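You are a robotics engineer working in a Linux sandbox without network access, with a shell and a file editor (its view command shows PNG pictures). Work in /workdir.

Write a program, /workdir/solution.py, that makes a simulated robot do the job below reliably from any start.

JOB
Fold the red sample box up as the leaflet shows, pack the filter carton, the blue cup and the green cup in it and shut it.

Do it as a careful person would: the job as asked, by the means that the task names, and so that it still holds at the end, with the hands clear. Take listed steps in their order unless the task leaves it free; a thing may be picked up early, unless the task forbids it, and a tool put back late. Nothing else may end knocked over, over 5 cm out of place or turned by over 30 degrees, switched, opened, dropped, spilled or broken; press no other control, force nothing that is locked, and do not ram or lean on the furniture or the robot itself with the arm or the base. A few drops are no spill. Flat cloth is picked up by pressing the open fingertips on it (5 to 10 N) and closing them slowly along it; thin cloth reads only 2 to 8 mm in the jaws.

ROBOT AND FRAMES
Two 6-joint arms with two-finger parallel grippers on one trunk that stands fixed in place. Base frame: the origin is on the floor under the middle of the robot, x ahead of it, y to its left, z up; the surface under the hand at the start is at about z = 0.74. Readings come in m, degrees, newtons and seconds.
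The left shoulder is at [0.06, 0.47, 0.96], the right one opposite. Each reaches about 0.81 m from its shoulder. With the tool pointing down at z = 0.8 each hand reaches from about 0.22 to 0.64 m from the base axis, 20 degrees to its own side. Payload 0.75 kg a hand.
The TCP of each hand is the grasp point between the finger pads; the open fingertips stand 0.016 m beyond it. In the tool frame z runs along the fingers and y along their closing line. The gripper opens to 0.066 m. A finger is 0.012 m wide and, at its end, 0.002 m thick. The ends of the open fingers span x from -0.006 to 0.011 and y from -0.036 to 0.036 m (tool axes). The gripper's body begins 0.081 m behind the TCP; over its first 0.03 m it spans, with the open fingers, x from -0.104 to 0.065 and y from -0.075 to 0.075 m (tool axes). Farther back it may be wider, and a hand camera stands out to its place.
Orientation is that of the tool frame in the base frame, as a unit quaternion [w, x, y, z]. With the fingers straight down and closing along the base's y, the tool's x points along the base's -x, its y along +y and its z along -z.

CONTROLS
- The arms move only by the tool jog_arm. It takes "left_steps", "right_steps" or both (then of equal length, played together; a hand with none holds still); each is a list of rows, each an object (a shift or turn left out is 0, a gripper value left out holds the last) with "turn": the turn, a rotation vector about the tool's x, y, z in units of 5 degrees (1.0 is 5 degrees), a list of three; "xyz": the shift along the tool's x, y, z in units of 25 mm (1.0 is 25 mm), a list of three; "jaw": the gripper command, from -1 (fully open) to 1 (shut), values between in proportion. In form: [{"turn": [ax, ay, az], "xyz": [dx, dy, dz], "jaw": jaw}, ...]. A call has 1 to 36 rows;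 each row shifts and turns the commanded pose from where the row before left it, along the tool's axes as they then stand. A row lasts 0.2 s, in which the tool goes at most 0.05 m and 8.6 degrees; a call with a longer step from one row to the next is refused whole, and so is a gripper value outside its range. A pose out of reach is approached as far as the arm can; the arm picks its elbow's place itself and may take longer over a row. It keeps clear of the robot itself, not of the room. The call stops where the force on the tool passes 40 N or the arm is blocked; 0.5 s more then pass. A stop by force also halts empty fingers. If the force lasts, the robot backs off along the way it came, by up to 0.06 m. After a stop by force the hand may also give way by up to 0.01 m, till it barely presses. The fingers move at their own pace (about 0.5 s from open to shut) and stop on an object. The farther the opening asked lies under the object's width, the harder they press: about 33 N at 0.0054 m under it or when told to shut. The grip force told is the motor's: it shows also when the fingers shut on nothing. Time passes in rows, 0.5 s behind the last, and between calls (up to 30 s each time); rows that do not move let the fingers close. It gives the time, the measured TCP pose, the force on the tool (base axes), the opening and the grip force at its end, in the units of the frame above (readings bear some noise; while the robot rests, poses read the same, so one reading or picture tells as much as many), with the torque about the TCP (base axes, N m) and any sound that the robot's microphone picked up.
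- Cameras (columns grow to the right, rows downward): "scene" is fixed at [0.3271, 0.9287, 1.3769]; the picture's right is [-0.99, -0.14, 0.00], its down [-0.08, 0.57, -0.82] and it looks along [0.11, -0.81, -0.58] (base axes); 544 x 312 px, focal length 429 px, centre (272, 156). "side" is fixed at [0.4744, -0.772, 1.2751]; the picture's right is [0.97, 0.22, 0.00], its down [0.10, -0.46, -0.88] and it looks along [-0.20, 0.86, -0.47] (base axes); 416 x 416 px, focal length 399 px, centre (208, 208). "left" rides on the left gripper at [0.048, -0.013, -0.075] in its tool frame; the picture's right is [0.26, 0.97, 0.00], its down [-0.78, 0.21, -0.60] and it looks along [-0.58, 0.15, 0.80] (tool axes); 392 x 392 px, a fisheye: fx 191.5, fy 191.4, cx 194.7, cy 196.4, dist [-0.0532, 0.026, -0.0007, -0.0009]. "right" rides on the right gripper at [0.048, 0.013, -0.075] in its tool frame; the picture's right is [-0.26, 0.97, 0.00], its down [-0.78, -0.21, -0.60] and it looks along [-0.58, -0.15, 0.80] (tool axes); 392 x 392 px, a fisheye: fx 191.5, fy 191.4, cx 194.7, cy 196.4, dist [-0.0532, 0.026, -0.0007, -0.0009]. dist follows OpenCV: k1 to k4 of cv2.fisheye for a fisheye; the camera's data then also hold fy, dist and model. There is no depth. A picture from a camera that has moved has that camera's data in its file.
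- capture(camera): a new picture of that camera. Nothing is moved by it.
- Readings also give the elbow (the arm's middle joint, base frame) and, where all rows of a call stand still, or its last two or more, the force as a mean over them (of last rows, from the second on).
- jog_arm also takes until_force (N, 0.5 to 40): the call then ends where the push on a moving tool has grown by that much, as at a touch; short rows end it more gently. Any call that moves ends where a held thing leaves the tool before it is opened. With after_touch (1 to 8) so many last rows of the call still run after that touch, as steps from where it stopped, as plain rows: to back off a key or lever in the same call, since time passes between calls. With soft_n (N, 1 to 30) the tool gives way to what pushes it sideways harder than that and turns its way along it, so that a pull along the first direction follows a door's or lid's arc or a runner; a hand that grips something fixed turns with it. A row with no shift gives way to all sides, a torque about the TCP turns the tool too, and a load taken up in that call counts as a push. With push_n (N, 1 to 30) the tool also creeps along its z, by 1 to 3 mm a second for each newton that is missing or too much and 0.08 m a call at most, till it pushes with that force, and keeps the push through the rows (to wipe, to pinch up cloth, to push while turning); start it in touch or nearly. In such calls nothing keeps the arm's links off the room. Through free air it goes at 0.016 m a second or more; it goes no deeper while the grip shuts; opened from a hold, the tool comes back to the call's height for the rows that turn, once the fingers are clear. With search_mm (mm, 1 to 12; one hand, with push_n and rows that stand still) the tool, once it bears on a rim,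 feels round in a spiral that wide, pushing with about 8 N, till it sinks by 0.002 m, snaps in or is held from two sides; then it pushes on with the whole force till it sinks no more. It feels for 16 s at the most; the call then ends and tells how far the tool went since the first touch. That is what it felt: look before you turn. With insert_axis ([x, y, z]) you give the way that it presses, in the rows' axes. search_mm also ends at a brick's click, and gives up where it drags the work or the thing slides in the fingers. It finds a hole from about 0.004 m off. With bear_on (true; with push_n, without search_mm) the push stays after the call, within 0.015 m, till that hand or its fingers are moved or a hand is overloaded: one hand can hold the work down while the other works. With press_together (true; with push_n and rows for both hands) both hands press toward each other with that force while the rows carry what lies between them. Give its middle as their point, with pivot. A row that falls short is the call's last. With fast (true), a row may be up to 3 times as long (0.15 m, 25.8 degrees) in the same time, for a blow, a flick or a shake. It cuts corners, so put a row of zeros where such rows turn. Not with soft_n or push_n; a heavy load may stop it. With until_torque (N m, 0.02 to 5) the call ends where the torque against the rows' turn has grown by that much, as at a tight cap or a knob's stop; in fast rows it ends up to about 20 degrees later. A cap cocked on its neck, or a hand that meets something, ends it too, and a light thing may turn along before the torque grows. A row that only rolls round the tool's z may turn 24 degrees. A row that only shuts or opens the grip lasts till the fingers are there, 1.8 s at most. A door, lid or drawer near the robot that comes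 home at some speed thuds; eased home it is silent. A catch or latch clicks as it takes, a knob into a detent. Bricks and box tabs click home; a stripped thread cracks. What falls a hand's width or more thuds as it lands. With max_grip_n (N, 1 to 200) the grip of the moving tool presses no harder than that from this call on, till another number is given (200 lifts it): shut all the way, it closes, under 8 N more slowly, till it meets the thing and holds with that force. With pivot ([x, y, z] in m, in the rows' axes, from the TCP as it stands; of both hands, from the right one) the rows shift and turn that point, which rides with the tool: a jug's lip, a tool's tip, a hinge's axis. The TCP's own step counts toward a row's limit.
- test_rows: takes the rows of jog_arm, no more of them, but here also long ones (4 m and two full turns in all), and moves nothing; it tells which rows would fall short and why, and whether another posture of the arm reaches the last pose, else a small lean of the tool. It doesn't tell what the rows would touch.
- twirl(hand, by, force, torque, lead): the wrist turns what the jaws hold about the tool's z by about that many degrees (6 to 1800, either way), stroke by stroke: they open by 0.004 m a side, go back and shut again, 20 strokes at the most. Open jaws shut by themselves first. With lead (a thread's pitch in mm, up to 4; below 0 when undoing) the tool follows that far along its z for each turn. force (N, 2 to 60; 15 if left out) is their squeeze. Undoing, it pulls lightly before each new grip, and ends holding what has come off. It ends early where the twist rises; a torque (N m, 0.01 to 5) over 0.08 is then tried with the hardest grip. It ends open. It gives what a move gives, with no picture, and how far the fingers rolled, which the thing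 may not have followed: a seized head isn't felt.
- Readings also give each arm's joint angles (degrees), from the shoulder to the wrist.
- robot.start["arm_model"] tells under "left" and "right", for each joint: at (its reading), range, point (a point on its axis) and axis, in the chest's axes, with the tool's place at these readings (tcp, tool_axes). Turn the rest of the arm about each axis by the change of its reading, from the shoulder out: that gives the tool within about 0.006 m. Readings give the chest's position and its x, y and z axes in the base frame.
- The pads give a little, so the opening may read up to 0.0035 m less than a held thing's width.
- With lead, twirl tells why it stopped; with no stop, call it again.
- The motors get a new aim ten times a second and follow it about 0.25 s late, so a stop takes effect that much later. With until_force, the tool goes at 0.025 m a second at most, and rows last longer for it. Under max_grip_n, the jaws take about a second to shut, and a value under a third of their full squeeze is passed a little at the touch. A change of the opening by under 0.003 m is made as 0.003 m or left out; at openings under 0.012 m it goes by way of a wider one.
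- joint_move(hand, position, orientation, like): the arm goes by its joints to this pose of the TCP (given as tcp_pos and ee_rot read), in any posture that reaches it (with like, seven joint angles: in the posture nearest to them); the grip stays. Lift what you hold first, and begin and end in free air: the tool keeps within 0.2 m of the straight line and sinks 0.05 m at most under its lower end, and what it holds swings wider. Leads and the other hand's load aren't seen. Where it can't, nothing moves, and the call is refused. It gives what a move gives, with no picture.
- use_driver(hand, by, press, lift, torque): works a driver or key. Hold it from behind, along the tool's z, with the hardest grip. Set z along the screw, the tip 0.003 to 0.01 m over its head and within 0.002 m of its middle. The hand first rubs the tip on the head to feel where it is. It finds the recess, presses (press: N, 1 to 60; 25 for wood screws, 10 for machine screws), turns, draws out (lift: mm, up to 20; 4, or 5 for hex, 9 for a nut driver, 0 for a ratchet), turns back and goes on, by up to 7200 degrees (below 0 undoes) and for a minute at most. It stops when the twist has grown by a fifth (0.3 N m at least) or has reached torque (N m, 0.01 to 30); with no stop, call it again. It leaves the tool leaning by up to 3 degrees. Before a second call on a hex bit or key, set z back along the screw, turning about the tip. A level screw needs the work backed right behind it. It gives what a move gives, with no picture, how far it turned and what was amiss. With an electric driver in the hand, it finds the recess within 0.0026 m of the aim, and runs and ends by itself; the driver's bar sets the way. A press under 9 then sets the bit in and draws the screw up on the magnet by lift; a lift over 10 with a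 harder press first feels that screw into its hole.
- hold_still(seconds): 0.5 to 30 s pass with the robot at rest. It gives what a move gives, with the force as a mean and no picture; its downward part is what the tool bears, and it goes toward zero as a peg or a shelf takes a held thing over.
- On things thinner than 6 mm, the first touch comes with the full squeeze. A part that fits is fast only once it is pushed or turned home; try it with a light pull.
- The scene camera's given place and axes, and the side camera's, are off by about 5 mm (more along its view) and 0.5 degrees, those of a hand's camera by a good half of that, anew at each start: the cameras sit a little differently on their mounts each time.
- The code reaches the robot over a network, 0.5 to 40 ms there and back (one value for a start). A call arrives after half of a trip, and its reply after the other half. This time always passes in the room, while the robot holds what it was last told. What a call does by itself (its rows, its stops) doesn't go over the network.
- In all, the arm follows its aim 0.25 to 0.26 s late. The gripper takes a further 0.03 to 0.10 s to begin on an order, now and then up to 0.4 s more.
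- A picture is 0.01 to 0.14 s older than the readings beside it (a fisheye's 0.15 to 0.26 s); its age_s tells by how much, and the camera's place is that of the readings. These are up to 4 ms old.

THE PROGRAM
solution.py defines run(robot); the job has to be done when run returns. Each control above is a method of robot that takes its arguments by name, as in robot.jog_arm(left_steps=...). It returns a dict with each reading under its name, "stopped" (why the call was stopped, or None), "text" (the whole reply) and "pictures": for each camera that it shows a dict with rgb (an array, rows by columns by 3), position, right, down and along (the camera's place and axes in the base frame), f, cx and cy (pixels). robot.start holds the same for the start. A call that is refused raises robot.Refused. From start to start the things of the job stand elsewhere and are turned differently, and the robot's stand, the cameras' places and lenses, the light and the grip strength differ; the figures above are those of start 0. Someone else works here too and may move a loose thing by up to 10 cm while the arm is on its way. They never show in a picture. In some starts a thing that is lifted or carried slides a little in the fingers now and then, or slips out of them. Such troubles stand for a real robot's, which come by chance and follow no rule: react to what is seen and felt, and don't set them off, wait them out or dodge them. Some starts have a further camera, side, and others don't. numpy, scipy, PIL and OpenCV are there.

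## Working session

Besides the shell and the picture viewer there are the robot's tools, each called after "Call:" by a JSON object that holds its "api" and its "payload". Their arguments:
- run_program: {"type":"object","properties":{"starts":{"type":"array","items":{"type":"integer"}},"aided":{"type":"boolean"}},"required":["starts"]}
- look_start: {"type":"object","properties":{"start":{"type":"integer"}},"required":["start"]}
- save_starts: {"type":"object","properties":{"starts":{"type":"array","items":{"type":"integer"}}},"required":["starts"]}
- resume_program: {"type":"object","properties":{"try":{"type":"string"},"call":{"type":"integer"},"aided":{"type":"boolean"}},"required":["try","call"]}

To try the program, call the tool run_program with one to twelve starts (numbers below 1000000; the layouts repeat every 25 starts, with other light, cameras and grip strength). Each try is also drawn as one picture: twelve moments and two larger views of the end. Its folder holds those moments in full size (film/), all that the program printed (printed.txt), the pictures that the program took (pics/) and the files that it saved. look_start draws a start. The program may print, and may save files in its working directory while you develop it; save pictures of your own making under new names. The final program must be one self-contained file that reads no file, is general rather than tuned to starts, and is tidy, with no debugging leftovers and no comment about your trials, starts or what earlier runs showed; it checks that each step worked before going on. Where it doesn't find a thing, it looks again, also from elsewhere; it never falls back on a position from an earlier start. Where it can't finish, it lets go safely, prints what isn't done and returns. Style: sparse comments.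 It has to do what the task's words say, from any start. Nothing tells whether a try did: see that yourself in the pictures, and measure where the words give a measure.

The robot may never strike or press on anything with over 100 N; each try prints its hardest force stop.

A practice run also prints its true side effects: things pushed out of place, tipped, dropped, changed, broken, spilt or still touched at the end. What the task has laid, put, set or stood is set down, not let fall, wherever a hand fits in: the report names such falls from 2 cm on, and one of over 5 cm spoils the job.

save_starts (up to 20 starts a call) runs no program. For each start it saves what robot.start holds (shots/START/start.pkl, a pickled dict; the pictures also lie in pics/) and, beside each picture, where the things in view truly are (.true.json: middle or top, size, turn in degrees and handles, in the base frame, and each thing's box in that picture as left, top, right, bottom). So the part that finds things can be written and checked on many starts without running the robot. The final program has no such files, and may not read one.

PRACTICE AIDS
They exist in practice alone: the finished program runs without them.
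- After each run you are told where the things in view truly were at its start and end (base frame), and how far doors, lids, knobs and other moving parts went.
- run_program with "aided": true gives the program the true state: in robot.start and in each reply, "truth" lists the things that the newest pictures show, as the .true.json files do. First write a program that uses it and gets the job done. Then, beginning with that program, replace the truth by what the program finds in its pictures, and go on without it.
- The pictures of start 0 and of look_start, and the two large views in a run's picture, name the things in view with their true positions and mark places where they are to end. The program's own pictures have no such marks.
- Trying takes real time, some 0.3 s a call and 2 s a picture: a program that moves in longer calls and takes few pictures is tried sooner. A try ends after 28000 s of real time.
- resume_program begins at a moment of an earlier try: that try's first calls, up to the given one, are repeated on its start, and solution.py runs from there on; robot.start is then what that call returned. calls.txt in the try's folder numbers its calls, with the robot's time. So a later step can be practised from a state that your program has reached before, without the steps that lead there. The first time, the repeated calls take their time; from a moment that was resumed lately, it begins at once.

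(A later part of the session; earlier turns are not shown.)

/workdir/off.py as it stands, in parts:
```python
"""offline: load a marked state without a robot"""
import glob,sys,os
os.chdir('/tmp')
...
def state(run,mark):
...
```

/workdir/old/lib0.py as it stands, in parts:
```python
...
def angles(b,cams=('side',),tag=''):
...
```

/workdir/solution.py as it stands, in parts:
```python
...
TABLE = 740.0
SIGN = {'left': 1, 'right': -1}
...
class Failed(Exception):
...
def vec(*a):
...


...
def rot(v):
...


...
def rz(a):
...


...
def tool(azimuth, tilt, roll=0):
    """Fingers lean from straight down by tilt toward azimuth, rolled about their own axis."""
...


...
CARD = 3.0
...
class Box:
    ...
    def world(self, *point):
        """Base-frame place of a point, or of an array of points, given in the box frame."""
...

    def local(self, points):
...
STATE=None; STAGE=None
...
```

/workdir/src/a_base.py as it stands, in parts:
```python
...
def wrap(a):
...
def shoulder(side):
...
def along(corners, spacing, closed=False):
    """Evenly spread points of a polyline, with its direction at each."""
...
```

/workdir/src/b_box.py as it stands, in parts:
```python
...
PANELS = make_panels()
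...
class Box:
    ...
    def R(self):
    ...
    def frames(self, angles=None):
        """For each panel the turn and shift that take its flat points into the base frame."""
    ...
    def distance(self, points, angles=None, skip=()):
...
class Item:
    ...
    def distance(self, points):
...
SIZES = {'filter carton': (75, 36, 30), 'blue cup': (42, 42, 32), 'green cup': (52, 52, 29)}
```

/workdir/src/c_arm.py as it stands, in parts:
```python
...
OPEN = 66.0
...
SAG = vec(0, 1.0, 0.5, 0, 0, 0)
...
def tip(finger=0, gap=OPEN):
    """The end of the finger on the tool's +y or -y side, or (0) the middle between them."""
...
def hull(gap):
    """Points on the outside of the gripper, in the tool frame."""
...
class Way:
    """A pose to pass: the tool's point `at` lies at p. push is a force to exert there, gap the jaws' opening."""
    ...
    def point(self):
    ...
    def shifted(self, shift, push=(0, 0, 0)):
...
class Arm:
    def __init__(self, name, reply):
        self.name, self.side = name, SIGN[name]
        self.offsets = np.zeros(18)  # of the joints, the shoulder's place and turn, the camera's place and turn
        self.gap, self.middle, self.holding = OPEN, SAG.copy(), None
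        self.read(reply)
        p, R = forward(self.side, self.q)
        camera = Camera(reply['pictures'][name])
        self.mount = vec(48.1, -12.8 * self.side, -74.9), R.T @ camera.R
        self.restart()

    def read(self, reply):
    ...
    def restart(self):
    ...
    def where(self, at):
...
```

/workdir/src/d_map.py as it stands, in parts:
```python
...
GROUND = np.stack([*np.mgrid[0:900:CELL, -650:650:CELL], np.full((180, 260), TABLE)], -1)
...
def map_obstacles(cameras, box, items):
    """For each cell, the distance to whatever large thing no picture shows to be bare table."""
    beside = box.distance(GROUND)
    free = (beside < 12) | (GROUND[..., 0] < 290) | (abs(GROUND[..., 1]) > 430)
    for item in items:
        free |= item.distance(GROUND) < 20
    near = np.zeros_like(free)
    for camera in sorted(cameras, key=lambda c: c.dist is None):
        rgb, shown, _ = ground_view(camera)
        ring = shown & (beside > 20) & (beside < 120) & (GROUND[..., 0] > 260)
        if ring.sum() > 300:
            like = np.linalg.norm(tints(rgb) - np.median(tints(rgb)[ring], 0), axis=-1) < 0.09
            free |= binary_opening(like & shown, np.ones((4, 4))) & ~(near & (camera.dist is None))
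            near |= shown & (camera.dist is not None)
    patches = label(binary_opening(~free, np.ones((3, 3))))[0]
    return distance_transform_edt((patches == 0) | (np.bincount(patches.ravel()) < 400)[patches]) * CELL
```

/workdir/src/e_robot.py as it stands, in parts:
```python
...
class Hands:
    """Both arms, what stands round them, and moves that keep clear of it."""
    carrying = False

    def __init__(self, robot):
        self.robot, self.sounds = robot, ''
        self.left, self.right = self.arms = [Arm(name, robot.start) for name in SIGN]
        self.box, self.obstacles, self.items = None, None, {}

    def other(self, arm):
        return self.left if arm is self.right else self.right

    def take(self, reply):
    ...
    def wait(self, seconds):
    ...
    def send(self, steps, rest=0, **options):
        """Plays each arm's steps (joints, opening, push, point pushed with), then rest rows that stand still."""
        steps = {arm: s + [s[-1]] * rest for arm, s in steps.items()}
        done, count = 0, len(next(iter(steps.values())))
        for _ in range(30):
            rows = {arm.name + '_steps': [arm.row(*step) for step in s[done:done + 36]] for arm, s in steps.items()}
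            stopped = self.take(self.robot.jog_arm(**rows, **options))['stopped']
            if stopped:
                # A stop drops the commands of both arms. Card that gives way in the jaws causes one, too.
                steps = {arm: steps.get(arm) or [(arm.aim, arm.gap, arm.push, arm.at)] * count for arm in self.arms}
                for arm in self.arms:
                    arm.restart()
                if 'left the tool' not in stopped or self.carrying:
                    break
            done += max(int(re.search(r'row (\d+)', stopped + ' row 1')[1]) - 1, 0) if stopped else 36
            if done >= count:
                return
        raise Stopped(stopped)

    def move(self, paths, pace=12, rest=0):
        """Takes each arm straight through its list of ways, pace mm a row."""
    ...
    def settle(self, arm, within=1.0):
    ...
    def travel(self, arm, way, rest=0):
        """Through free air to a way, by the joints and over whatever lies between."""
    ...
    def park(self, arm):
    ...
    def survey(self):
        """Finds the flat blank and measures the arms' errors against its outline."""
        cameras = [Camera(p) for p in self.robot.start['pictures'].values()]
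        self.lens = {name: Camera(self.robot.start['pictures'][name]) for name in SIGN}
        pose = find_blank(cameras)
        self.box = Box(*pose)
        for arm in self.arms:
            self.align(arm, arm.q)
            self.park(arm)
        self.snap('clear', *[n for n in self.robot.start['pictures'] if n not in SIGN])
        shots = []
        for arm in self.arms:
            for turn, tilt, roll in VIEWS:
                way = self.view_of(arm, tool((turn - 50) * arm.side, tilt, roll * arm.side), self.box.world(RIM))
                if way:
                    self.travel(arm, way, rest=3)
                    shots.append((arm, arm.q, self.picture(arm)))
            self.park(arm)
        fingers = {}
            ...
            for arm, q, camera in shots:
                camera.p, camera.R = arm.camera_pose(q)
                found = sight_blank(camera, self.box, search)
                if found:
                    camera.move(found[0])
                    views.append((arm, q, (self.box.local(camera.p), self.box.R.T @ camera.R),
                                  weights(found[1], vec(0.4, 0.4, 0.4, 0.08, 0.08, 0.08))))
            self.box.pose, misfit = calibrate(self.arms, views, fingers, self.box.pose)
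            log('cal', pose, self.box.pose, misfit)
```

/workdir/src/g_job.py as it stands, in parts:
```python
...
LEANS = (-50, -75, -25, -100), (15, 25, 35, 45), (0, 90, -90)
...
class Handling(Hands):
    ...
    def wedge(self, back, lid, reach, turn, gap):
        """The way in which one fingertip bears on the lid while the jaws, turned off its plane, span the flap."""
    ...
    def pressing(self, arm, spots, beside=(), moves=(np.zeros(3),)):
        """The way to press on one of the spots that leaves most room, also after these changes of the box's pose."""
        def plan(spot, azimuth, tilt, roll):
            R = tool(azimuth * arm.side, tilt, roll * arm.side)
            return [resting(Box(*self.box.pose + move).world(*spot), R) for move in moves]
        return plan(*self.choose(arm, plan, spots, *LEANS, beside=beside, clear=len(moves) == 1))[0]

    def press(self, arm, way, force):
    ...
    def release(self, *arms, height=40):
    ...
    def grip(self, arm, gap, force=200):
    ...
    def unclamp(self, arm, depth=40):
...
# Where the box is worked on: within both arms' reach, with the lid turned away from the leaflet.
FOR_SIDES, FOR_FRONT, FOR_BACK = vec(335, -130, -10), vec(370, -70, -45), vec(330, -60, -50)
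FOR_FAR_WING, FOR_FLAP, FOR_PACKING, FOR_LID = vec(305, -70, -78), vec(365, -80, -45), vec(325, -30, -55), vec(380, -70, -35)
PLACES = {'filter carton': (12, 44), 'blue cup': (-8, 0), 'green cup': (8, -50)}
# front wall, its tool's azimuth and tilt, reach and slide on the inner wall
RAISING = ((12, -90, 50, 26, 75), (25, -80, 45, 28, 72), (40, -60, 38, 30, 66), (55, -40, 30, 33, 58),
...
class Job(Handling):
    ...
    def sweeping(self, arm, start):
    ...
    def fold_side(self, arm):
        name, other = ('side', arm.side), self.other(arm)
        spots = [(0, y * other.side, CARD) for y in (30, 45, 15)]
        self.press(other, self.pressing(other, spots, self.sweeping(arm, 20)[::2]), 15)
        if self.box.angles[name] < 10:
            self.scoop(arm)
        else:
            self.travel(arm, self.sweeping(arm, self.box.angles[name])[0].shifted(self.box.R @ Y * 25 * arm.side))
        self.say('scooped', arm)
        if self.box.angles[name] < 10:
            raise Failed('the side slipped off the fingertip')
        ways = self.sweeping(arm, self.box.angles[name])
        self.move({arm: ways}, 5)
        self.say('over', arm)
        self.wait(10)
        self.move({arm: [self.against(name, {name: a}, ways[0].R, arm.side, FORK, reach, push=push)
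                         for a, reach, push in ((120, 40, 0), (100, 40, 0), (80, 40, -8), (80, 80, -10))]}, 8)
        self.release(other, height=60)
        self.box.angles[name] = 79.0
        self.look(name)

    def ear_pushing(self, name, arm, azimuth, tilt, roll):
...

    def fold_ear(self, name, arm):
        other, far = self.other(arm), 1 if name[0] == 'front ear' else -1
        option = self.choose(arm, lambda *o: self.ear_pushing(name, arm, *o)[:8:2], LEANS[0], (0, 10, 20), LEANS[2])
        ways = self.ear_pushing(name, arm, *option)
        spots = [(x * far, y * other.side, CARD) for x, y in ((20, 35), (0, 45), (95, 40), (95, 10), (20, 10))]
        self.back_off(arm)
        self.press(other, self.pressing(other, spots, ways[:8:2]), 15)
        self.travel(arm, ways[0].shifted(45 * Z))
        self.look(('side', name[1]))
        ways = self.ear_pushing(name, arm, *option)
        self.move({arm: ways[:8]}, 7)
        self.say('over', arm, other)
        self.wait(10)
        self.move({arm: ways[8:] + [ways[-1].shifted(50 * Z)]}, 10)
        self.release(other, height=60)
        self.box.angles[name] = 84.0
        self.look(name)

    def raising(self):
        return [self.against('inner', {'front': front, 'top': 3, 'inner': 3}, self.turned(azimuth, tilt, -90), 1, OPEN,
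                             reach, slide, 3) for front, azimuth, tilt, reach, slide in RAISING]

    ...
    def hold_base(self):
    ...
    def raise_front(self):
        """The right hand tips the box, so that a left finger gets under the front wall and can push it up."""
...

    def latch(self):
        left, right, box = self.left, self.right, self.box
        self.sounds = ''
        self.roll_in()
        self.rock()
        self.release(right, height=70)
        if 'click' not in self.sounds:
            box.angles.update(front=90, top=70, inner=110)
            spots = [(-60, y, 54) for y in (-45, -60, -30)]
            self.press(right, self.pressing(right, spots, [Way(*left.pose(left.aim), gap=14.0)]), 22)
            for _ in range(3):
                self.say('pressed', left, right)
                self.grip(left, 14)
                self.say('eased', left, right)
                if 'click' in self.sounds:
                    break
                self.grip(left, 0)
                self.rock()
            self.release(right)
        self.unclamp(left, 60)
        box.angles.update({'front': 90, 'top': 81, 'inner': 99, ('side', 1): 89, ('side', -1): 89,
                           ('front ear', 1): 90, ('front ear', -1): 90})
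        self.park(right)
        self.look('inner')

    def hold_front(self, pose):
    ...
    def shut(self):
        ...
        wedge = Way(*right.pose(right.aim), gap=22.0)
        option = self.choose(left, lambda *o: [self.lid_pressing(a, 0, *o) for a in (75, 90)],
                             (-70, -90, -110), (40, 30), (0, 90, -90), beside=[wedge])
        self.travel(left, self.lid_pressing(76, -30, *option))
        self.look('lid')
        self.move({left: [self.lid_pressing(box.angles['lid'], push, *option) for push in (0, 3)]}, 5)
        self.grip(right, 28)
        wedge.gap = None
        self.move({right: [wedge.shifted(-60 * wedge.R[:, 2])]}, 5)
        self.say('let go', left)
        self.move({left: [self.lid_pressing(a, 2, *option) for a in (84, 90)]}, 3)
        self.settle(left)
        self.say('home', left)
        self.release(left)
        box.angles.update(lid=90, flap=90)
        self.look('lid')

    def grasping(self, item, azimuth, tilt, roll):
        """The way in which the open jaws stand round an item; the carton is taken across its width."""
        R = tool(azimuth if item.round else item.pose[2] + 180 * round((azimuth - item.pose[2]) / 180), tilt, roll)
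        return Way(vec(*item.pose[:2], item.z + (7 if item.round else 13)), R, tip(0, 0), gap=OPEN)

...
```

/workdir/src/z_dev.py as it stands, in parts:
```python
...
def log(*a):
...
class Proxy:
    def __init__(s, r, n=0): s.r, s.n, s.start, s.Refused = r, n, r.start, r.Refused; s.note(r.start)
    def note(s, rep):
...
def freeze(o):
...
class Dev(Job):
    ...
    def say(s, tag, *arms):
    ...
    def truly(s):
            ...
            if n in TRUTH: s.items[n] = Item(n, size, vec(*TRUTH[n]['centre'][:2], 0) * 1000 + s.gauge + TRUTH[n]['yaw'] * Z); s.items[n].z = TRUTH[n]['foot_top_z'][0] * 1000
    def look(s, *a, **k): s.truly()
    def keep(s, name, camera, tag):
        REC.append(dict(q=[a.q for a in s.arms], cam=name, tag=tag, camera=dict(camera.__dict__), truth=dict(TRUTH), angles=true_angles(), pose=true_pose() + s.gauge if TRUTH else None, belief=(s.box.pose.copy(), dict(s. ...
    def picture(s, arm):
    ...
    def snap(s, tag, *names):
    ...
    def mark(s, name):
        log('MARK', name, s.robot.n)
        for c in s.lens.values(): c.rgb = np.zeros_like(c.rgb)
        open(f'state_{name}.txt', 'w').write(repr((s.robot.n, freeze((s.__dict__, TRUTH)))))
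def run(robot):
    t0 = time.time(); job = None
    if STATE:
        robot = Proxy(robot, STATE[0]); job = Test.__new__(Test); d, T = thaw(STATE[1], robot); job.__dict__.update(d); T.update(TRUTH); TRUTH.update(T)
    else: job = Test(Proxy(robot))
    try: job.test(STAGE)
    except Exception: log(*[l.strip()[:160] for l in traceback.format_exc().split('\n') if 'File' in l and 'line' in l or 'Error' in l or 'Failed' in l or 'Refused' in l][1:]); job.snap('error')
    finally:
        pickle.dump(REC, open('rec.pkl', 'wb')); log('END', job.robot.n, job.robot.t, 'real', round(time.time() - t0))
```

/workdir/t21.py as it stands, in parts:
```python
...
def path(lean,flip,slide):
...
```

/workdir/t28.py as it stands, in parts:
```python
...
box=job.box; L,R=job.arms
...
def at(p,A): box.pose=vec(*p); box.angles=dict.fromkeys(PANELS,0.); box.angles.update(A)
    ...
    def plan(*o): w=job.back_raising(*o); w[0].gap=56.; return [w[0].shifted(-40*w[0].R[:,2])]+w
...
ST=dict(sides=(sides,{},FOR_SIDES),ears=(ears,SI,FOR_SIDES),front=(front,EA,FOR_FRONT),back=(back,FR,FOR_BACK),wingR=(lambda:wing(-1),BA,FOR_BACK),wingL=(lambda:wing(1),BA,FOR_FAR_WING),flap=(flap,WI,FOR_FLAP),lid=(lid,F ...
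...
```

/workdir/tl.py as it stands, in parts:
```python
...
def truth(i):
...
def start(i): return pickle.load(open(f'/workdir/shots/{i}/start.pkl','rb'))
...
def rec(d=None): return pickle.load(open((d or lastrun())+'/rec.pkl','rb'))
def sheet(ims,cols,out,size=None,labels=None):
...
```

```bash
cd /workdir && cat > t32.py <<'E'
from t28 import *
sys.path.insert(0,'/workdir'); from tl import *
for i in range(20):
    T=truth(i); b=T['red sample box']; o=[]
    for n,sd in zip(SIZES,(1,-1,-1)):
        p=vec(*T[n]['centre'][:2])*1000; d=p-shoulder(sd)[:2]; o.append(f"{p.round()} r{np.linalg.norm(d):.0f}"+(f" a{wrap(2*(T[n]['yaw']-np.degrees(np.arctan2(d[1],d[0]))))/2:.0f}" if sd>0 else ''))
    print(i,(vec(*b['centre'][:2])*1000).round(),round(wrap(b['yaw']+90)),*o,[n for n in T if n not in SIZES and not n.startswith('red')],'side' in start(i)['pictures'])
print(T['blue cup'],T['filter carton'])
# low sweep
P=[]; old=Hands.rate
def rate(s,arm,ways,*a,**k): rate.last=ways; return old(s,arm,ways,*a,**k)
oc=Hands.choose
def choose(s,arm,plan,*o,**k):
    Hands.rate=old; v=oc(s,arm,plan,*o,**k); Hands.rate=rate2; keep(plan(*v)); return v
def keep(ways):
    for w in ways: P.append(w.tcp+hull(w.gap or 30.)@w.R.T)
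def rate2(s,arm,ways,*a,**k): keep(ways); return old(s,arm,ways,*a,**k)
Hands.rate=rate2; Hands.choose=choose
for k,p in dict(sides=(335,-130,-3),ears=(335,-130,-3),front=(370,-90,-30),back=(335,-40,-50),wingR=(335,-40,-50),wingL=(305,-30,-78),flap=(345,-40,-38),lid=(395,-40,-42)).items():
    f,A,_=ST[k]; at(p,A); list(f()); P.append(np.vstack([along(np.c_[PANELS[k][3],np.zeros(len(PANELS[k][3]))],20,True)[0]@Rk.T+t for k,(Rk,t) in box.frames().items() if k]))
P=np.vstack(P)
print('     ',np.arange(280,601,40))
for y in [*range(400,99,-50),*range(-300,-561,-40)]: print(y,[round(Item('c',(52,52,32),(x,y,0)).distance(P).min()) for x in range(280,601,40)])
E
python3 t32.py
```

```text
0 [307.  32.] -1 [534. 264.] r517 a-86 [ 424. -156.] r481 [ 298. -230.] r338 [] True
1 [ 368. -151.] 32 [369. 102.] r481 a53 [ 602. -297.] r569 [ 466. -361.] r420 [] True
2 [388. -23.] 5 [500. 246.] r494 a27 [ 348. -228.] r376 [ 498. -216.] r506 [] True
3 [ 283. -197.] 8 [348.  90.] r477 a39 [ 477. -387.] r425 [ 372. -392.] r322 [] True
4 [345. -85.] 13 [541. 202.] r551 a-35 [ 375. -293.] r361 [ 551. -228.] r547 [] True
5 [314. -82.] -3 [392. 245.] r401 a-12 [ 278. -294.] r280 [ 506. -280.] r485 [] True
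6 [328.  -9.] 6 [422. 200.] r452 a1 [ 359. -197.] r405 [ 500. -237.] r498 [] True
7 [ 358. -106.] -8 [352. 176.] r414 a77 [ 311. -347.] r280 [ 459. -377.] r410 [] True
8 [328. -89.] -5 [333. 151.] r420 a-16 [ 324. -280.] r325 [ 378. -363.] r336 [] True
9 [ 351. -117.] 5 [356. 235.] r378 a-84 [ 556. -301.] r524 [ 346. -327.] r320 [] True
10 [333. -99.] -13 [437. 104.] r525 a-43 [ 299. -312.] r287 [ 478. -443.] r419 [] True
11 [350. -18.] -4 [524. 239.] r518 a-5 [ 420. -370.] r374 [ 538. -252.] r525 [] True
12 [ 273. -142.] 17 [328. 147.] r420 a-39 [ 498. -306.] r468 [ 382. -339.] r348 [] True
13 [293. -46.] -3 [366. 231.] r388 a68 [ 408. -249.] r412 [ 336. -307.] r321 [] True
14 [312.  16.] 30 [391. 333.] r358 a14 [ 534. -142.] r576 [ 400. -311.] r375 [] True
15 [ 324. -195.] 2 [332. 134.] r432 a56 [ 357. -458.] r297 [ 274. -422.] r219 [] True
16 [ 330. -122.] 9 [444.  82.] r546 a34 [ 310. -314.] r295 [ 435. -364.] r390 [] True
17 [287. -14.] -37 [304. 258.] r323 a52 [ 313. -257.] r331 [ 386. -293.] r371 [] True
18 [ 366. -175.] -3 [568.  49.] r660 a-45 [ 299. -400.] r249 [ 560. -389.] r507 [] True
19 [ 318. -126.] 5 [310. 127.] r424 a13 [ 265. -326.] r251 [ 383. -316.] r358 [] True
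{'name': 'blue cup', 'centre': [0.265, -0.326, 0.756], 'size': [0.042, 0.042, 0.032], 'yaw': -129.0, 'tilt': 0, 'foot_top_z': [0.74, 0.772], 'box': [178, 34, 210, 61]} {'name': 'filter carton', 'centre': [0.31, 0.127, 0.755], 'size': [0.075, 0.036, 0.03], 'yaw': 139.0, 'tilt': 0, 'foot_top_z': [0.74, 0.77]}
      [280 320 360 400 440 480 520 560 600]
400 [192, 182, 178, 181, 191, 206, 222, 239, 261]
350 [154, 145, 144, 149, 162, 174, 189, 208, 233]
300 [108, 96, 97, 110, 130, 146, 164, 185, 210]
250 [66, 48, 49, 67, 87, 113, 138, 152, 172]
200 [33, 10, 10, 25, 52, 87, 101, 116, 140]
150 [5, -7, -7, 9, 40, 58, 67, 88, 118]
100 [-14, -12, -8, 2, 15, 42, 53, 74, 101]
-300 [6, -15, -7, 1, -8, 0, 0, 0, 6]
-340 [14, 7, 7, 31, 5, 1, 7, 27, 40]
-380 [28, 28, 28, 39, 8, 1, 10, 25, 62]
-420 [45, 40, 40, 51, 18, 11, 18, 28, 60]
-460 [78, 74, 73, 62, 33, 22, 31, 44, 72]
-500 [115, 105, 96, 84, 65, 57, 65, 76, 95]
-540 [149, 132, 120, 95, 82, 79, 85, 92, 102]
```

```bash
cd /workdir && cp src/g_job.py old/g_job_060.py && python3 - <<'E'
import re
p='src/g_job.py'; s=open(p).read()
s=s.replace('''FOR_SIDES, FOR_FRONT, FOR_BACK = vec(335, -130, -10), vec(370, -70, -45), vec(330, -60, -50)
FOR_FAR_WING, FOR_FLAP, FOR_PACKING, FOR_LID = vec(305, -70, -78), vec(365, -80, -45), vec(325, -30, -55), vec(380, -70, -35)
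PLACES = {'filter carton': (12, 44), 'blue cup': (-8, 0), 'green cup': (8, -50)}
''','''FOR_SIDES, FOR_FRONT, FOR_BACK = vec(335, -130, -3), vec(370, -90, -30), vec(335, -40, -50)
FOR_FAR_WING, FOR_FLAP = vec(305, -30, -78), vec(345, -40, -38)
FOR_PACKING, FOR_LID = vec(325, -30, -55), vec(390, -50, -40)
ASIDE = {'left': ((340, 300), (310, 340), (380, 310)), 'right': ((320, -490), (410, -510), (490, -520), (310, -560))}
PLACES = {'filter carton': (12, 44), 'blue cup': (-6, 0), 'green cup': (11, -51)}
''')
s=s.replace('''        return plan(*self.choose(arm, plan, spots, *LEANS, beside=beside, clear=len(moves) == 1))[0]''',
'''        return plan(*self.choose(arm, plan, spots, *LEANS, beside=beside, clear=len(moves) == 1))[0]''')
a=s.index('    def fold_ear(self'); b=s.index('    def raising(self)')
s=s[:a]+'''    def plan_ear(self, name, arm):
        other, far = self.other(arm), 1 if name[0] == 'front ear' else -1
        option = self.choose(arm, lambda *o: self.ear_pushing(name, arm, *o)[:8:2], LEANS[0], (0, 10, 20), LEANS[2])
        room = self.room
        spots = [(x * far, y * other.side, CARD) for x, y in ((20, 35), (0, 45), (95, 40), (95, 10), (20, 10))]
        hold = self.pressing(other, spots, self.ear_pushing(name, arm, *option)[:8:2])
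        return min(room, self.room), arm, option, hold

    def fold_ear(self, name):
        arms = self.arms if name == ('back ear', 1) else [self.left if name[1] > 0 else self.right]
        _, arm, option, hold = max((self.plan_ear(name, arm) for arm in arms), key=lambda plan: plan[0])
        other = self.other(arm)
        self.park(arm)
        self.press(other, hold, 15)
        self.travel(arm, self.ear_pushing(name, arm, *option)[0].shifted(45 * Z))
        self.look(('side', name[1]), name)
        ways = self.ear_pushing(name, arm, *option)
        self.move({arm: ways[:8]}, 7)
        self.say('over', arm, other)
        self.wait(10)
        self.move({arm: ways[8:] + [ways[-1].shifted(50 * Z)]}, 10)
        self.release(other, height=60)
        self.box.angles[name] = 84.0
        self.look(name)

'''+s[b:]
s=s.replace('''        self.press(other, self.pressing(other, spots, self.sweeping(arm, 20)[::2]), 15)
''','''        self.park(arm)
        self.press(other, self.pressing(other, spots, self.sweeping(arm, 20)[::2]), 15)
''')
s=s.replace('''    def latch(self):
        left, right, box = self.left, self.right, self.box
        self.sounds = \'\'
''','''    def fold_front(self):
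        left, right, box = self.left, self.right, self.box
        if box.angles['front'] < 30:
            self.raise_front()
        else:
            self.hold_base()
        self.sounds = \'\'
''')
s=s.replace("wedge.shifted(-60 * wedge.R[:, 2])]}, 5)","wedge.shifted(-45 * wedge.R[:, 2])]}, 5)")
a=s.index('    def grasping(self')
s=s[:a]+'''    def arm_for(self, name):
        return self.right if self.items[name].round else self.left

    def carry(self, name, spots, headings, floor=0.0, lift=None):
        """Takes an item to the best of the spots and sets it down there, the tool facing one of the headings."""
        arm, item = self.arm_for(name), self.items[name]
        facing = np.degrees(np.arctan2(*(item.pose[:2] - shoulder(arm.side)[:2])[::-1]))

        def plan(spot, heading, turn, tilt, lean):
            azimuth = facing + turn if item.round else item.pose[2] + 180 * round((facing - item.pose[2]) / 180) + turn
            up = 7 if item.round else 12
            start = Way(vec(*item.pose[:2], item.z + up), rot(rz(azimuth)[:, 0] * lean) @ tool(azimuth, tilt), tip(0, 0), gap=OPEN)
            return [start.shifted(-55 * start.R[:, 2]), start,
                    Way(vec(*spot[:2], TABLE + floor + up + 1), tool(heading, tilt), tip(0, 0), gap=item.size[1] + 9)]
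        turns, leans = ((0, 30, -30, 60, -60, 90, -90), (0,)) if item.round else ((0, 180), (0, 15, -15, 25, -25))
        for _ in range(3):
            del self.items[name]
            option = self.choose(arm, plan, spots, headings, turns, (0, 15, -15, 30, -30, 42), leans)
            self.items[name] = item
            before = plan(*option)[0]
            self.travel(arm, before)
            self.look_for(name)
            item = self.items[name]
            if np.linalg.norm(plan(*option)[0].tcp - before.tcp) < 12:
                break
        above, start, end = plan(*option)
        self.move({arm: [above.shifted(10 * start.R[:, 2]), start]}, 8)
        self.settle(arm)
        self.grip(arm, 0, 10)
        self.say('got', arm)
        if abs(arm.width - item.size[1] + 1.5) > 4:
            raise Failed(f'the jaws missed the {name}')
        start.gap, end.gap, opening = None, None, end.gap
        path = np.linspace(start.point, end.point, 30)
        free = all(other.distance(path).min() > 55 for other in self.items.values() if other is not item)
        lift = lift or (9 if free else 42)
        arm.carrying = True
        self.move({arm: [start.shifted(lift * Z), end.shifted((lift - floor) * Z)]}, 14)
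        self.settle(arm)
        self.move({arm: [end]}, 6, 1)
        self.say('down', arm)
        arm.carrying = False
        self.grip(arm, opening, 10)
        item.pose, item.z = vec(*end.point[:2], option[1]), TABLE + floor
        self.move({arm: [end.shifted(-65 * end.R[:, 2])]})
        self.grip(arm, OPEN)
        self.look_for(name)

    def is_aside(self, name):
        x, y, _ = self.items[name].pose
        return y < max(-495, min(-450, -450 - (x - 400))) if self.items[name].round else y > 260 and x < 410

    def put_aside(self, name):
        arm, others = self.arm_for(name), [self.box] + [item for n, item in self.items.items() if n != name]
        spots = sorted(ASIDE[arm.name], key=lambda spot: -min(50, *(o.distance(vec(*spot, TABLE)) for o in others)))
        self.carry(name, spots[:1], np.array([0, -40, 40, -80, 80]) * arm.side)

    def is_packed(self, name):
        item = self.items[name]
        x, y, _ = self.box.local(vec(*item.pose[:2], 0))
        return abs(x) < 45 and abs(y) < 70 and item.z < TABLE + 10

    def pack(self, name):
        arm = self.arm_for(name)
        if self.left.width < 12:
            self.hold_front(FOR_PACKING)
            self.unclamp(self.left, 55)
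        self.park(self.other(arm))
        self.look()
        headings = (90, -90) if self.items[name].round else (0, 180)
        self.carry(name, [self.box.world(*PLACES[name], 0)], self.box.pose[2] + vec(*headings), CARD, 66)

    def let_go(self):
        """Takes both hands off whatever they touch; an item in the jaws is set down first."""
        for arm in self.arms:
            arm.restart()
        for arm in self.arms:
            try:
                p, R = arm.pose()
                if arm.carrying and arm.width > 25:
                    self.move({arm: [Way(p + Z * (TABLE + 12 - arm.where(tip(0, 0))[2]), R)]}, 4)
            except Stopped:
                pass
            arm.carrying = False
            self.grip(arm, min(max(arm.width + 12, 24), OPEN))
        for arm in self.arms:
            p, R = arm.pose()
            self.move({arm: [Way(p - 45 * R[:, 2] + 10 * Z, R)]}, 8)
        for arm in self.arms:
            self.park(arm)

    def steps(self):
        """What is to be done, how to tell that it is, and how to do it."""
        def folded(**least):
            return lambda: all(self.box.angles[name] > angle for name, angle in least.items())

        def beyond(name, angle):
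            return lambda: self.box.angles[name] > angle
        call = functools.partial
        for name in sorted(SIZES, key=lambda n: self.items[n].pose[1]):
            yield f'move the {name} aside', call(self.is_aside, name), call(self.put_aside, name)
        yield 'bring the blank within reach', lambda: (abs(self.box.pose - FOR_SIDES) < (10, 14, 5)).all(), self.drag_blank
        for arm in self.arms:
            yield f'fold the {arm.name} side', beyond(('side', arm.side), 70), call(self.fold_side, arm)
        for ear in (('front ear', 1), ('back ear', 1), ('back ear', -1), ('front ear', -1)):
            yield f'fold a {ear[0]}', beyond(ear, 72), call(self.fold_ear, ear)
        yield 'lock the front wall', folded(front=84, top=70, inner=88), self.fold_front
        yield 'raise the back wall', folded(back=28), self.raise_back
        for side in (-1, 1):
            yield 'fold a wing', beyond(('wing', side), 76), call(self.fold_wing, side)
        yield 'fold the flap', folded(flap=50), self.fold_flap
        for name in SIZES:
            yield f'pack the {name}', call(self.is_packed, name), call(self.pack, name)
        yield 'shut the lid', folded(back=84, lid=85), self.shut

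    def ensure(self, what, done, step):
        for _ in range(3):
            if done():
                return
            try:
                step()
            except Failed as trouble:
                log('TROUBLE', what, trouble)
                self.let_go()
                self.look(*PANELS)
        if not done():
            raise Failed(what)
'''
open(p,'w').write(s)

p='src/e_robot.py'; s=open(p).read()
s=s.replace('''    carrying = False

''','''
''').replace("or self.carrying:","or any(arm.carrying for arm in self.arms):")
s=s.replace('''        self.snap('clear', *[n for n in self.robot.start['pictures'] if n not in SIGN])
''','''        self.obstacles = map_obstacles(cameras, self.box, self.items.values())
        self.snap('clear', *[n for n in self.robot.start['pictures'] if n not in SIGN])
''') if False else s
s=s.replace('''        self.box = Box(*pose)
''','''        self.box = Box(*pose)
        self.find_items(cameras)
        self.obstacles = map_obstacles(cameras, self.box, self.items.values())
''')
s=s.replace('''            log('cal', pose, self.box.pose, misfit)
''','''            log('cal', pose, self.box.pose, misfit)
        self.obstacles = map_obstacles(cameras + [shot[2] for shot in shots], self.box, self.items.values())
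''')
open(p,'w').write(s)
p='src/c_arm.py'; s=open(p).read()
s=s.replace("self.gap, self.middle, self.holding = OPEN, SAG.copy(), None","self.gap, self.middle, self.holding, self.carrying = OPEN, SAG.copy(), None, False")
open(p,'w').write(s)
p='src/d_map.py'; s=open(p).read()
s=s.replace("(GROUND[..., 0] < 290) | (abs(GROUND[..., 1]) > 430)","(GROUND[..., 0] < 290) | (GROUND[..., 1] > 430) | (GROUND[..., 1] < -300)")
open(p,'w').write(s)
p='src/z_dev.py'; s=open(p).read()
s=s.replace('''    def look(s, *a, **k): s.truly()
''','''    record = True
    def look(s, *a, **k):
        if s.record: s.wait(0.5); s.unsure = a; s.snap(traceback.extract_stack()[-2].name, *s.robot.start_names)
        s.truly()
    def look_for(s, name):
        if s.record: s.wait(0.5); s.unsure = name; s.snap('item', s.arm_for(name).name, 'scene')
        s.truly()
    def find_items(s, cameras):
        pose = s.box.pose; s.truly(); s.box.pose = pose
    def work(s, first=0, last=99, marks=True):
        if not hasattr(s, 'order'): s.order = [(w, getattr(d, 'args', None)) for w, d, _ in s.steps()][:3]
        for i, (what, done, step) in enumerate(list(s.steps())):
            if first <= i <= last:
                if marks: s.mark(str(i))
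                log('STEP', i, what); s.ensure(what, done, step); s.say('done')
        s.mark(str(last + 1))
''')
s=s.replace("def __init__(s, r, n=0): s.r, s.n, s.start, s.Refused = r, n, r.start, r.Refused; s.note(r.start)","def __init__(s, r, n=0, names=None): s.r, s.n, s.start, s.Refused = r, n, r.start, r.Refused; s.note(r.start); s.start_names = names or list(r.start['pictures'])")
s=s.replace("repr((s.robot.n, freeze((s.__dict__, TRUTH))))","repr((s.robot.n, freeze((s.__dict__, TRUTH)), s.robot.start_names))").replace("robot = Proxy(robot, STATE[0]);","robot = Proxy(robot, STATE[0], STATE[2]);")
s=s.replace("gaps=[a.width for a in s.arms]))","gaps=[a.width for a in s.arms], unsure=s.__dict__.get('unsure'), offsets=[a.offsets for a in s.arms], gauge=s.gauge, time=s.robot.t, items={n: (i.pose.copy(), i.z) for n, i in s.items.items()}))")
s=s.replace("        if not hasattr(s, 'order'): s.order = [(w, getattr(d, 'args', None)) for w, d, _ in s.steps()][:3]\n","")
open(p,'w').write(s)
E
cat > x8.py <<'E'
class Test(Dev):
    def test(s, stage):
        if stage is None: s.survey(); s.truly()
        s.work(int(stage or 0), LAST)
E
cat > go <<'E'
#!/bin/bash
# ./go last [run mark]
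cd /workdir; ./mk x8.py $2 $3; echo "LAST=$1" >> solution.py
E
chmod +x go; ./go 9; grep -n "def survey" -A16 src/e_robot.py
```

```text
180:    def survey(self):
181-        """Finds the flat blank and measures the arms' errors against its outline."""
182-        cameras = [Camera(p) for p in self.robot.start['pictures'].values()]
183-        self.lens = {name: Camera(self.robot.start['pictures'][name]) for name in SIGN}
184-        pose = find_blank(cameras)
185-        self.box = Box(*pose)
186-        self.find_items(cameras)
187-        self.obstacles = map_obstacles(cameras, self.box, self.items.values())
188-        for arm in self.arms:
189-            self.align(arm, arm.q)
190-            self.park(arm)
191-        self.snap('clear', *[n for n in self.robot.start['pictures'] if n not in SIGN])
192-        shots = []
193-        for arm in self.arms:
194-            for turn, tilt, roll in VIEWS:
195-                way = self.view_of(arm, tool((turn - 50) * arm.side, tilt, roll * arm.side), self.box.world(RIM))
196-                if way:
```

Call:
{"api": "run_program", "payload": {"starts": [1,15,18], "aided": true}}

```text
start 1: the program ran to its end; ended at 136 s after 99 calls; force stops 0; side effects: none; picture: runs/060_start1/film.png
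truly, at the start (base frame, m): red sample box middle [0.368, -0.151, 0.741], turned -58.0 degrees; filter carton middle [0.369, 0.102, 0.755], turned -177.0 degrees; red sample box inside top [0.369, -0.15, 0.743], turned -58.0 degrees; blue cup middle [0.602, -0.297, 0.756], turned -9.0 degrees; green cup middle [0.466, -0.361, 0.754], turned -52.0 degrees; red sample box left side middle [0.307, -0.052, 0.741], turned to 0.0 degrees (shut 90.0, open 0.0); red sample box left back ear middle [0.382, -0.006, 0.741], turned to 0.0 degrees (shut 90.0, open 0.0); red sample box left front ear middle [0.23, -0.099, 0.741], turned to -0.0 degrees (shut 90.0, open 0.0); red sample box right front ear middle [0.352, -0.297, 0.741], turned to -0.0 degrees (shut 90.0, open 0.0); red sample box right side middle [0.429, -0.25, 0.741], turned to 0.0 degrees (shut 90.0, open 0.0); red sample box left lid wing middle [0.462, 0.03, 0.741], turned to 0.0 degrees (shut 90.0, open 0.0); red sample box back wall middle [0.443, -0.104, 0.741], turned to -0.0 degrees (shut 90.0, open 0.0); red sample box front wall middle [0.292, -0.198, 0.741], turned to -0.0 degrees (shut 90.0, open 0.0); red sample box wall top middle [0.268, -0.212, 0.741], turned to -0.0 degrees (shut 90.0, open 0.0); red sample box right back ear middle [0.504, -0.204, 0.741], turned to 0.0 degrees (shut 90.0, open 0.0); red sample box inner wall middle [0.245, -0.227, 0.741], turned to -0.0 degrees (shut 90.0, open 0.0)
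truly, at the end (base frame, m): red sample box middle [0.368, -0.151, 0.741], turned -58.0 degrees; filter carton middle [0.369, 0.102, 0.755], turned -177.0 degrees; red sample box inside top [0.369, -0.15, 0.743], turned -58.0 degrees; blue cup middle [0.602, -0.297, 0.756], turned -9.0 degrees; green cup middle [0.466, -0.364, 0.754], turned -51.0 degrees; red sample box right front ear middle [0.352, -0.297, 0.741], turned to -0.0 degrees (shut 90.0, open 0.0); red sample box inner wall middle [0.245, -0.227, 0.741], turned to -0.0 degrees (shut 90.0, open 0.0); red sample box wall top middle [0.268, -0.212, 0.741], turned to -0.0 degrees (shut 90.0, open 0.0); red sample box front wall middle [0.292, -0.198, 0.741], turned to -0.0 degrees (shut 90.0, open 0.0); red sample box right side middle [0.429, -0.25, 0.741], turned to 0.0 degrees (shut 90.0, open 0.0); red sample box left front ear middle [0.23, -0.099, 0.741], turned to -0.0 degrees (shut 90.0, open 0.0); red sample box right back ear middle [0.504, -0.204, 0.741], turned to 0.0 degrees (shut 90.0, open 0.0); red sample box back wall middle [0.443, -0.104, 0.741], turned to -0.0 degrees (shut 90.0, open 0.0); red sample box left side middle [0.307, -0.052, 0.741], turned to 0.0 degrees (shut 90.0, open 0.0); red sample box left back ear middle [0.382, -0.006, 0.741], turned to 0.0 degrees (shut 90.0, open 0.0); red sample box left lid wing middle [0.462, 0.03, 0.741], turned to 0.0 degrees (shut 90.0, open 0.0)
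truly, parts that move: red sample box left side turns from 90 (shut) to 0 (open) degrees: 0 at the start, 0 to 0 on the way, 0 at the end; red sample box left back ear turns from 90 (shut) to 0 (open) degrees: 0 at the start, 0 to 0 on the way, 0 at the end; red sample box left front ear turns from 90 (shut) to 0 (open) degrees: -0 at the start, -0 to -0 on the way, -0 at the end; red sample box right front ear turns from 90 (shut) to 0 (open) degrees: -0 at the start, -0 to -0 on the way, -0 at the end; red sample box right side turns from 90 (shut) to 0 (open) degrees: 0 at the start, 0 to 0 on the way, 0 at the end; red sample box left lid wing turns from 90 (shut) to 0 (open) degrees: 0 at the start, 0 to 0 on the way, 0 at the end; red sample box back wall turns from 90 (shut) to 0 (open) degrees: -0 at the start, -0 to -0 on the way, -0 at the end; red sample box front wall turns from 90 (shut) to 0 (open) degrees: -0 at the start, -0 to -0 on the way, -0 at the end

start 15: the program ran to its end; ended at 143 s after 95 calls; force stops 0; side effects: none; picture: runs/060_start15/film.png
truly, at the start (base frame, m): red sample box middle [0.324, -0.195, 0.741], turned -88.0 degrees; filter carton middle [0.332, 0.134, 0.755], turned 5.0 degrees; red sample box inside top [0.325, -0.195, 0.743], turned -88.0 degrees; blue cup middle [0.357, -0.458, 0.756], turned 68.0 degrees; green cup middle [0.274, -0.422, 0.754], turned -115.0 degrees; red sample box left side middle [0.321, -0.079, 0.741], turned to 0.0 degrees (shut 90.0, open 0.0); red sample box left front ear middle [0.231, -0.081, 0.741], turned to -0.0 degrees (shut 90.0, open 0.0); red sample box left back ear middle [0.409, -0.077, 0.741], turned to 0.0 degrees (shut 90.0, open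 0.0); red sample box front wall middle [0.235, -0.197, 0.741], turned to -0.0 degrees (shut 90.0, open 0.0); red sample box wall top middle [0.207, -0.198, 0.741], turned to -0.0 degrees (shut 90.0, open 0.0); red sample box inner wall middle [0.18, -0.199, 0.741], turned to -0.0 degrees (shut 90.0, open 0.0); red sample box back wall middle [0.413, -0.193, 0.741], turned to -0.0 degrees (shut 90.0, open 0.0); red sample box left lid wing middle [0.496, -0.085, 0.741], turned to 0.0 degrees (shut 90.0, open 0.0); red sample box right side middle [0.327, -0.311, 0.741], turned to 0.0 degrees (shut 90.0, open 0.0); red sample box right back ear middle [0.415, -0.308, 0.741], turned to 0.0 degrees (shut 90.0, open 0.0); red sample box right front ear middle [0.237, -0.313, 0.741], turned to -0.0 degrees (shut 90.0, open 0.0)
truly, at the end (base frame, m): red sample box middle [0.324, -0.195, 0.741], turned -88.0 degrees; filter carton middle [0.332, 0.134, 0.755], turned 5.0 degrees; red sample box inside top [0.325, -0.195, 0.743], turned -88.0 degrees; blue cup middle [0.357, -0.458, 0.756], turned 68.0 degrees; green cup middle [0.274, -0.423, 0.754], turned -110.0 degrees; red sample box right side middle [0.327, -0.311, 0.741], turned to 0.0 degrees (shut 90.0, open 0.0); red sample box right front ear middle [0.237, -0.313, 0.741], turned to -0.0 degrees (shut 90.0, open 0.0); red sample box right back ear middle [0.415, -0.308, 0.741], turned to 0.0 degrees (shut 90.0, open 0.0); red sample box front wall middle [0.235, -0.197, 0.741], turned to -0.0 degrees (shut 90.0, open 0.0); red sample box wall top middle [0.207, -0.198, 0.741], turned to -0.0 degrees (shut 90.0, open 0.0); red sample box inner wall middle [0.18, -0.199, 0.741], turned to -0.0 degrees (shut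 90.0, open 0.0); red sample box back wall middle [0.413, -0.193, 0.741], turned to -0.0 degrees (shut 90.0, open 0.0); red sample box right lid wing middle [0.502, -0.295, 0.741], turned to 0.0 degrees (shut 90.0, open 0.0); red sample box left side middle [0.321, -0.079, 0.741], turned to 0.0 degrees (shut 90.0, open 0.0); red sample box left front ear middle [0.231, -0.081, 0.741], turned to -0.0 degrees (shut 90.0, open 0.0); red sample box lid middle [0.496, -0.19, 0.741], turned to -0.0 degrees (shut 90.0, open 0.0)
truly, parts that move: red sample box left side turns from 90 (shut) to 0 (open) degrees: 0 at the start, 0 to 0 on the way, 0 at the end; red sample box left front ear turns from 90 (shut) to 0 (open) degrees: -0 at the start, -0 to -0 on the way, -0 at the end; red sample box left back ear turns from 90 (shut) to 0 (open) degrees: 0 at the start, 0 to 0 on the way, 0 at the end; red sample box front wall turns from 90 (shut) to 0 (open) degrees: -0 at the start, -0 to -0 on the way, -0 at the end; red sample box wall top turns from 90 (shut) to 0 (open) degrees: -0 at the start, -0 to -0 on the way, -0 at the end; red sample box inner wall turns from 90 (shut) to 0 (open) degrees: -0 at the start, -0 to -0 on the way, -0 at the end; red sample box back wall turns from 90 (shut) to 0 (open) degrees: -0 at the start, -0 to -0 on the way, -0 at the end; red sample box left lid wing turns from 90 (shut) to 0 (open) degrees: 0 at the start, 0 to 0 on the way, 0 at the end

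start 18: the program ran to its end; ended at 142 s after 94 calls; force stops 0; side effects: none; picture: runs/060_start18/film.png
truly, at the start (base frame, m): red sample box middle [0.366, -0.175, 0.741], turned -93.0 degrees; filter carton middle [0.568, 0.049, 0.755], turned 95.0 degrees; red sample box inside top [0.368, -0.175, 0.743], turned -93.0 degrees; blue cup middle [0.299, -0.4, 0.756], turned 51.0 degrees; green cup middle [0.56, -0.389, 0.754], turned -72.0 degrees; red sample box left front ear middle [0.282, -0.055, 0.741], turned to -0.0 degrees (shut 90.0, open 0.0); red sample box left side middle [0.372, -0.059, 0.741], turned to 0.0 degrees (shut 90.0, open 0.0); red sample box front wall middle [0.277, -0.171, 0.741], turned to -0.0 degrees (shut 90.0, open 0.0); red sample box wall top middle [0.25, -0.17, 0.741], turned to -0.0 degrees (shut 90.0, open 0.0); red sample box inner wall middle [0.222, -0.168, 0.741], turned to -0.0 degrees (shut 90.0, open 0.0); red sample box left back ear middle [0.46, -0.064, 0.741], turned to 0.0 degrees (shut 90.0, open 0.0); red sample box right front ear middle [0.27, -0.287, 0.741], turned to -0.0 degrees (shut 90.0, open 0.0); red sample box right side middle [0.36, -0.291, 0.741], turned to 0.0 degrees (shut 90.0, open 0.0); red sample box back wall middle [0.455, -0.18, 0.741], turned to -0.0 degrees (shut 90.0, open 0.0); red sample box right back ear middle [0.448, -0.295, 0.741], turned to 0.0 degrees (shut 90.0, open 0.0); red sample box left lid wing middle [0.546, -0.079, 0.741], turned to 0.0 degrees (shut 90.0, open 0.0)
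truly, at the end (base frame, m): red sample box middle [0.366, -0.175, 0.741], turned -93.0 degrees; filter carton middle [0.568, 0.049, 0.755], turned 95.0 degrees; red sample box inside top [0.368, -0.175, 0.743], turned -93.0 degrees; blue cup middle [0.298, -0.403, 0.756], turned 51.0 degrees; green cup middle [0.56, -0.389, 0.754], turned -72.0 degrees; red sample box right front ear middle [0.27, -0.287, 0.741], turned to -0.0 degrees (shut 90.0, open 0.0); red sample box right side middle [0.36, -0.291, 0.741], turned to 0.0 degrees (shut 90.0, open 0.0); red sample box front wall middle [0.277, -0.171, 0.741], turned to -0.0 degrees (shut 90.0, open 0.0); red sample box wall top middle [0.25, -0.17, 0.741], turned to -0.0 degrees (shut 90.0, open 0.0); red sample box right back ear middle [0.448, -0.295, 0.741], turned to 0.0 degrees (shut 90.0, open 0.0); red sample box inner wall middle [0.222, -0.168, 0.741], turned to -0.0 degrees (shut 90.0, open 0.0); red sample box back wall middle [0.455, -0.18, 0.741], turned to -0.0 degrees (shut 90.0, open 0.0); red sample box right lid wing middle [0.536, -0.289, 0.741], turned to 0.0 degrees (shut 90.0, open 0.0); red sample box left front ear middle [0.282, -0.055, 0.741], turned to -0.0 degrees (shut 90.0, open 0.0); red sample box left side middle [0.372, -0.059, 0.741], turned to 0.0 degrees (shut 90.0, open 0.0); red sample box lid middle [0.538, -0.184, 0.741], turned to -0.0 degrees (shut 90.0, open 0.0)
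truly, parts that move: red sample box left front ear turns from 90 (shut) to 0 (open) degrees: -0 at the start, -0 to -0 on the way, -0 at the end; red sample box left side turns from 90 (shut) to 0 (open) degrees: 0 at the start, 0 to 0 on the way, 0 at the end; red sample box front wall turns from 90 (shut) to 0 (open) degrees: -0 at the start, -0 to -0 on the way, -0 at the end; red sample box wall top turns from 90 (shut) to 0 (open) degrees: -0 at the start, -0 to -0 on the way, -0 at the end; red sample box inner wall turns from 90 (shut) to 0 (open) degrees: -0 at the start, -0 to -0 on the way, -0 at the end; red sample box left back ear turns from 90 (shut) to 0 (open) degrees: 0 at the start, 0 to 0 on the way, 0 at the end; red sample box right front ear turns from 90 (shut) to 0 (open) degrees: -0 at the start, -0 to -0 on the way, -0 at the end; red sample box right side turns from 90 (shut) to 0 (open) degrees: 0 at the start, 0 to 0 on the way, 0 at the end
```

```bash
cd /workdir; cat > L <<'E'
#!/bin/bash
# ./L regex run# : logs of all starts of a run
n=${2:-$(ls /workdir/runs | tail -1 | cut -c1-3)}
for d in /workdir/runs/$n*; do echo "== $(basename $d)"; grep -E "${1:-.}" $d/log.txt | grep -v '^MARK' | cut -c1-${W:-200}; done
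E
./L . 060_start1 | head -40
```

```text
== 060_start1
align left
align right
cal [370.0, -150.0, 33.0] [368.8, -151.9, 31.6] [2.3, 2.0, 2.0, 1.4, 1.1, 2.2, 2.2, 1.8, 1.2, 1.2, 2.2, 0.9]
cal [370.0, -150.0, 33.0] [368.8, -152.0, 31.6] [2.2, 2.0, 2.1, 1.4, 1.2, 2.2, 2.3, 1.8, 1.2, 1.3, 2.0, 0.7]
gauge [0.8, -1.0, -0.4] [[0.1, 0.1, -0.2, -1.3, -0.4, 3.4, 0.5, 2.3, 1.1, 0.0, 0.0, 0.0, 1.5, -2.9, -3.4, -0.1, -0.3, 0.1], [0.3, 0.1, -0.4, -0.3, -0.4, -1.1, -0.5, -2.3, -0.2, 0.1, 0.2, 0.0, -0.7, 2.
STEP 0 move the green cup aside
choice right [(320, -490), np.int64(0), 0, -15, 0] 30
[76] got r aim [-18.4, -232.7, 21.5] err [2.9, -1.7, -0.3] F [-4.0, 1.0, 4.0] w 45.8 
TROUBLE move the green cup aside the jaws missed the green cup
choice right [(320, -490), np.int64(0), 0, -15, 0] 30
[100] got r aim [-19.0, -233.5, 21.5] err [-3.0, -0.6, 0.4] F [2.0, -0.0, -1.0] w 45.1 
TROUBLE move the green cup aside the jaws missed the green cup
align right
choice right [(320, -490), np.int64(0), 0, -15, 0] 30
[124] got r aim [-19.5, -234.4, 21.5] err [-1.2, -0.8, -1.1] F [1.0, -1.0, 4.0] w 45.1 
TROUBLE move the green cup aside the jaws missed the green cup
align right
File "solution.py", line 1456, in test File "solution.py", line 1425, in work File "solution.py", line 1360, in ensure raise Failed(what) <run_path>.Failed: move the green cup aside
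END 99 135.5 real 49
== 060_start15
align left
align right
cal [330.0, -210.0, 3.0] [319.9, -193.0, 2.2] [2.2, 1.7, 1.1, 57.5, 1.8, 38.9, 1.0, 0.9, 0.6, 1.1, 1.8, 1.1]
cal [330.0, -210.0, 3.0] [319.8, -193.1, 2.2] [1.2, 1.0, 1.4, 2.1, 1.7, 1.7, 1.1, 1.0, 0.6, 1.0, 1.7, 1.0]
gauge [-4.2, 1.9, 0.2] [[0.6, -0.0, -0.2, -0.6, 3.7, 1.1, 1.2, 1.0, -0.5, -0.1, 0.1, 0.0, 0.0, 0.4, 1.2, -0.0, -0.4, -0.3], [0.5, 0.2, 0.1, 0.3, -0.1, 2.6, -1.2, -1.0, 0.6, -0.0, -0.3, 0.0, -5.5, -1.2
STEP 0 move the blue cup aside
[72] done 
STEP 1 move the green cup aside
choice right [(410, -510), np.int64(0), -30, -30, 0] 30
[86] got r aim [-47.4, -228.8, 18.8] err [-2.3, -0.5, -2.7] F [-0.0, 0.0, 3.0] w 45.1 
TROUBLE move the green cup aside the jaws missed the green cup
choice right [(410, -510), np.int64(0), -30, -30, 0] 30
[109] got r aim [-48.5, -230.8, 18.8] err [-0.9, 0.9, -0.1] F [-2.0, 0.0, 4.0] w 43.0 
TROUBLE move the green cup aside the jaws missed the green cup
choice right [(410, -510), np.int64(0), -30, -30, 0] 30
[130] got r aim [-47.5, -229.8, 18.8] err [0.1, -0.2, 1.3] F [5.0, -1.0, -1.0] w 42.0 
TROUBLE move the green cup aside the jaws missed the green cup
align right
File "solution.py", line 1456, in test File "solution.py", line 1425, in work File "solution.py", line 1360, in ensure raise Failed(what) <run_path>.Failed: move the green cup aside
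```

```bash
cd /workdir && ./L 'got|choice' 060_start18; ./L 'got|choice' 060_start15 >/dev/null; python3 - <<'E'
from tl import *
ims=[];lab=[]
for d in ('060_start1','060_start15','060_start18'):
    R=[r for r in rec('runs/'+d) if r['tag']=='item' and r['cam']=='right']
    for r in R[:3:2]: ims.append(r['camera']['rgb']); lab.append(d)
sheet(ims,3,'v/a.png',labels=lab)
E
```

```text
== 060_start18
choice right [(320, -490), np.int64(0), 0, -15, 0] 30
[89] got r aim [-46.2, -225.6, 21.5] err [-3.2, -1.6, -2.2] F [0.0, 1.0, 2.0] w 35.7 
choice right [(320, -490), np.int64(0), 0, -15, 0] 30
[108] got r aim [-54.2, -230.4, 7.0] err [-1.0, -0.5, -2.0] F [2.0, -0.0, 2.0] w 35.7 
choice right [(320, -490), np.int64(0), 0, -15, 0] 30
[131] got r aim [-46.0, -228.7, 21.5] err [-4.2, -0.4, -4.4] F [2.0, 0.0, 2.0] w 33.9 
```

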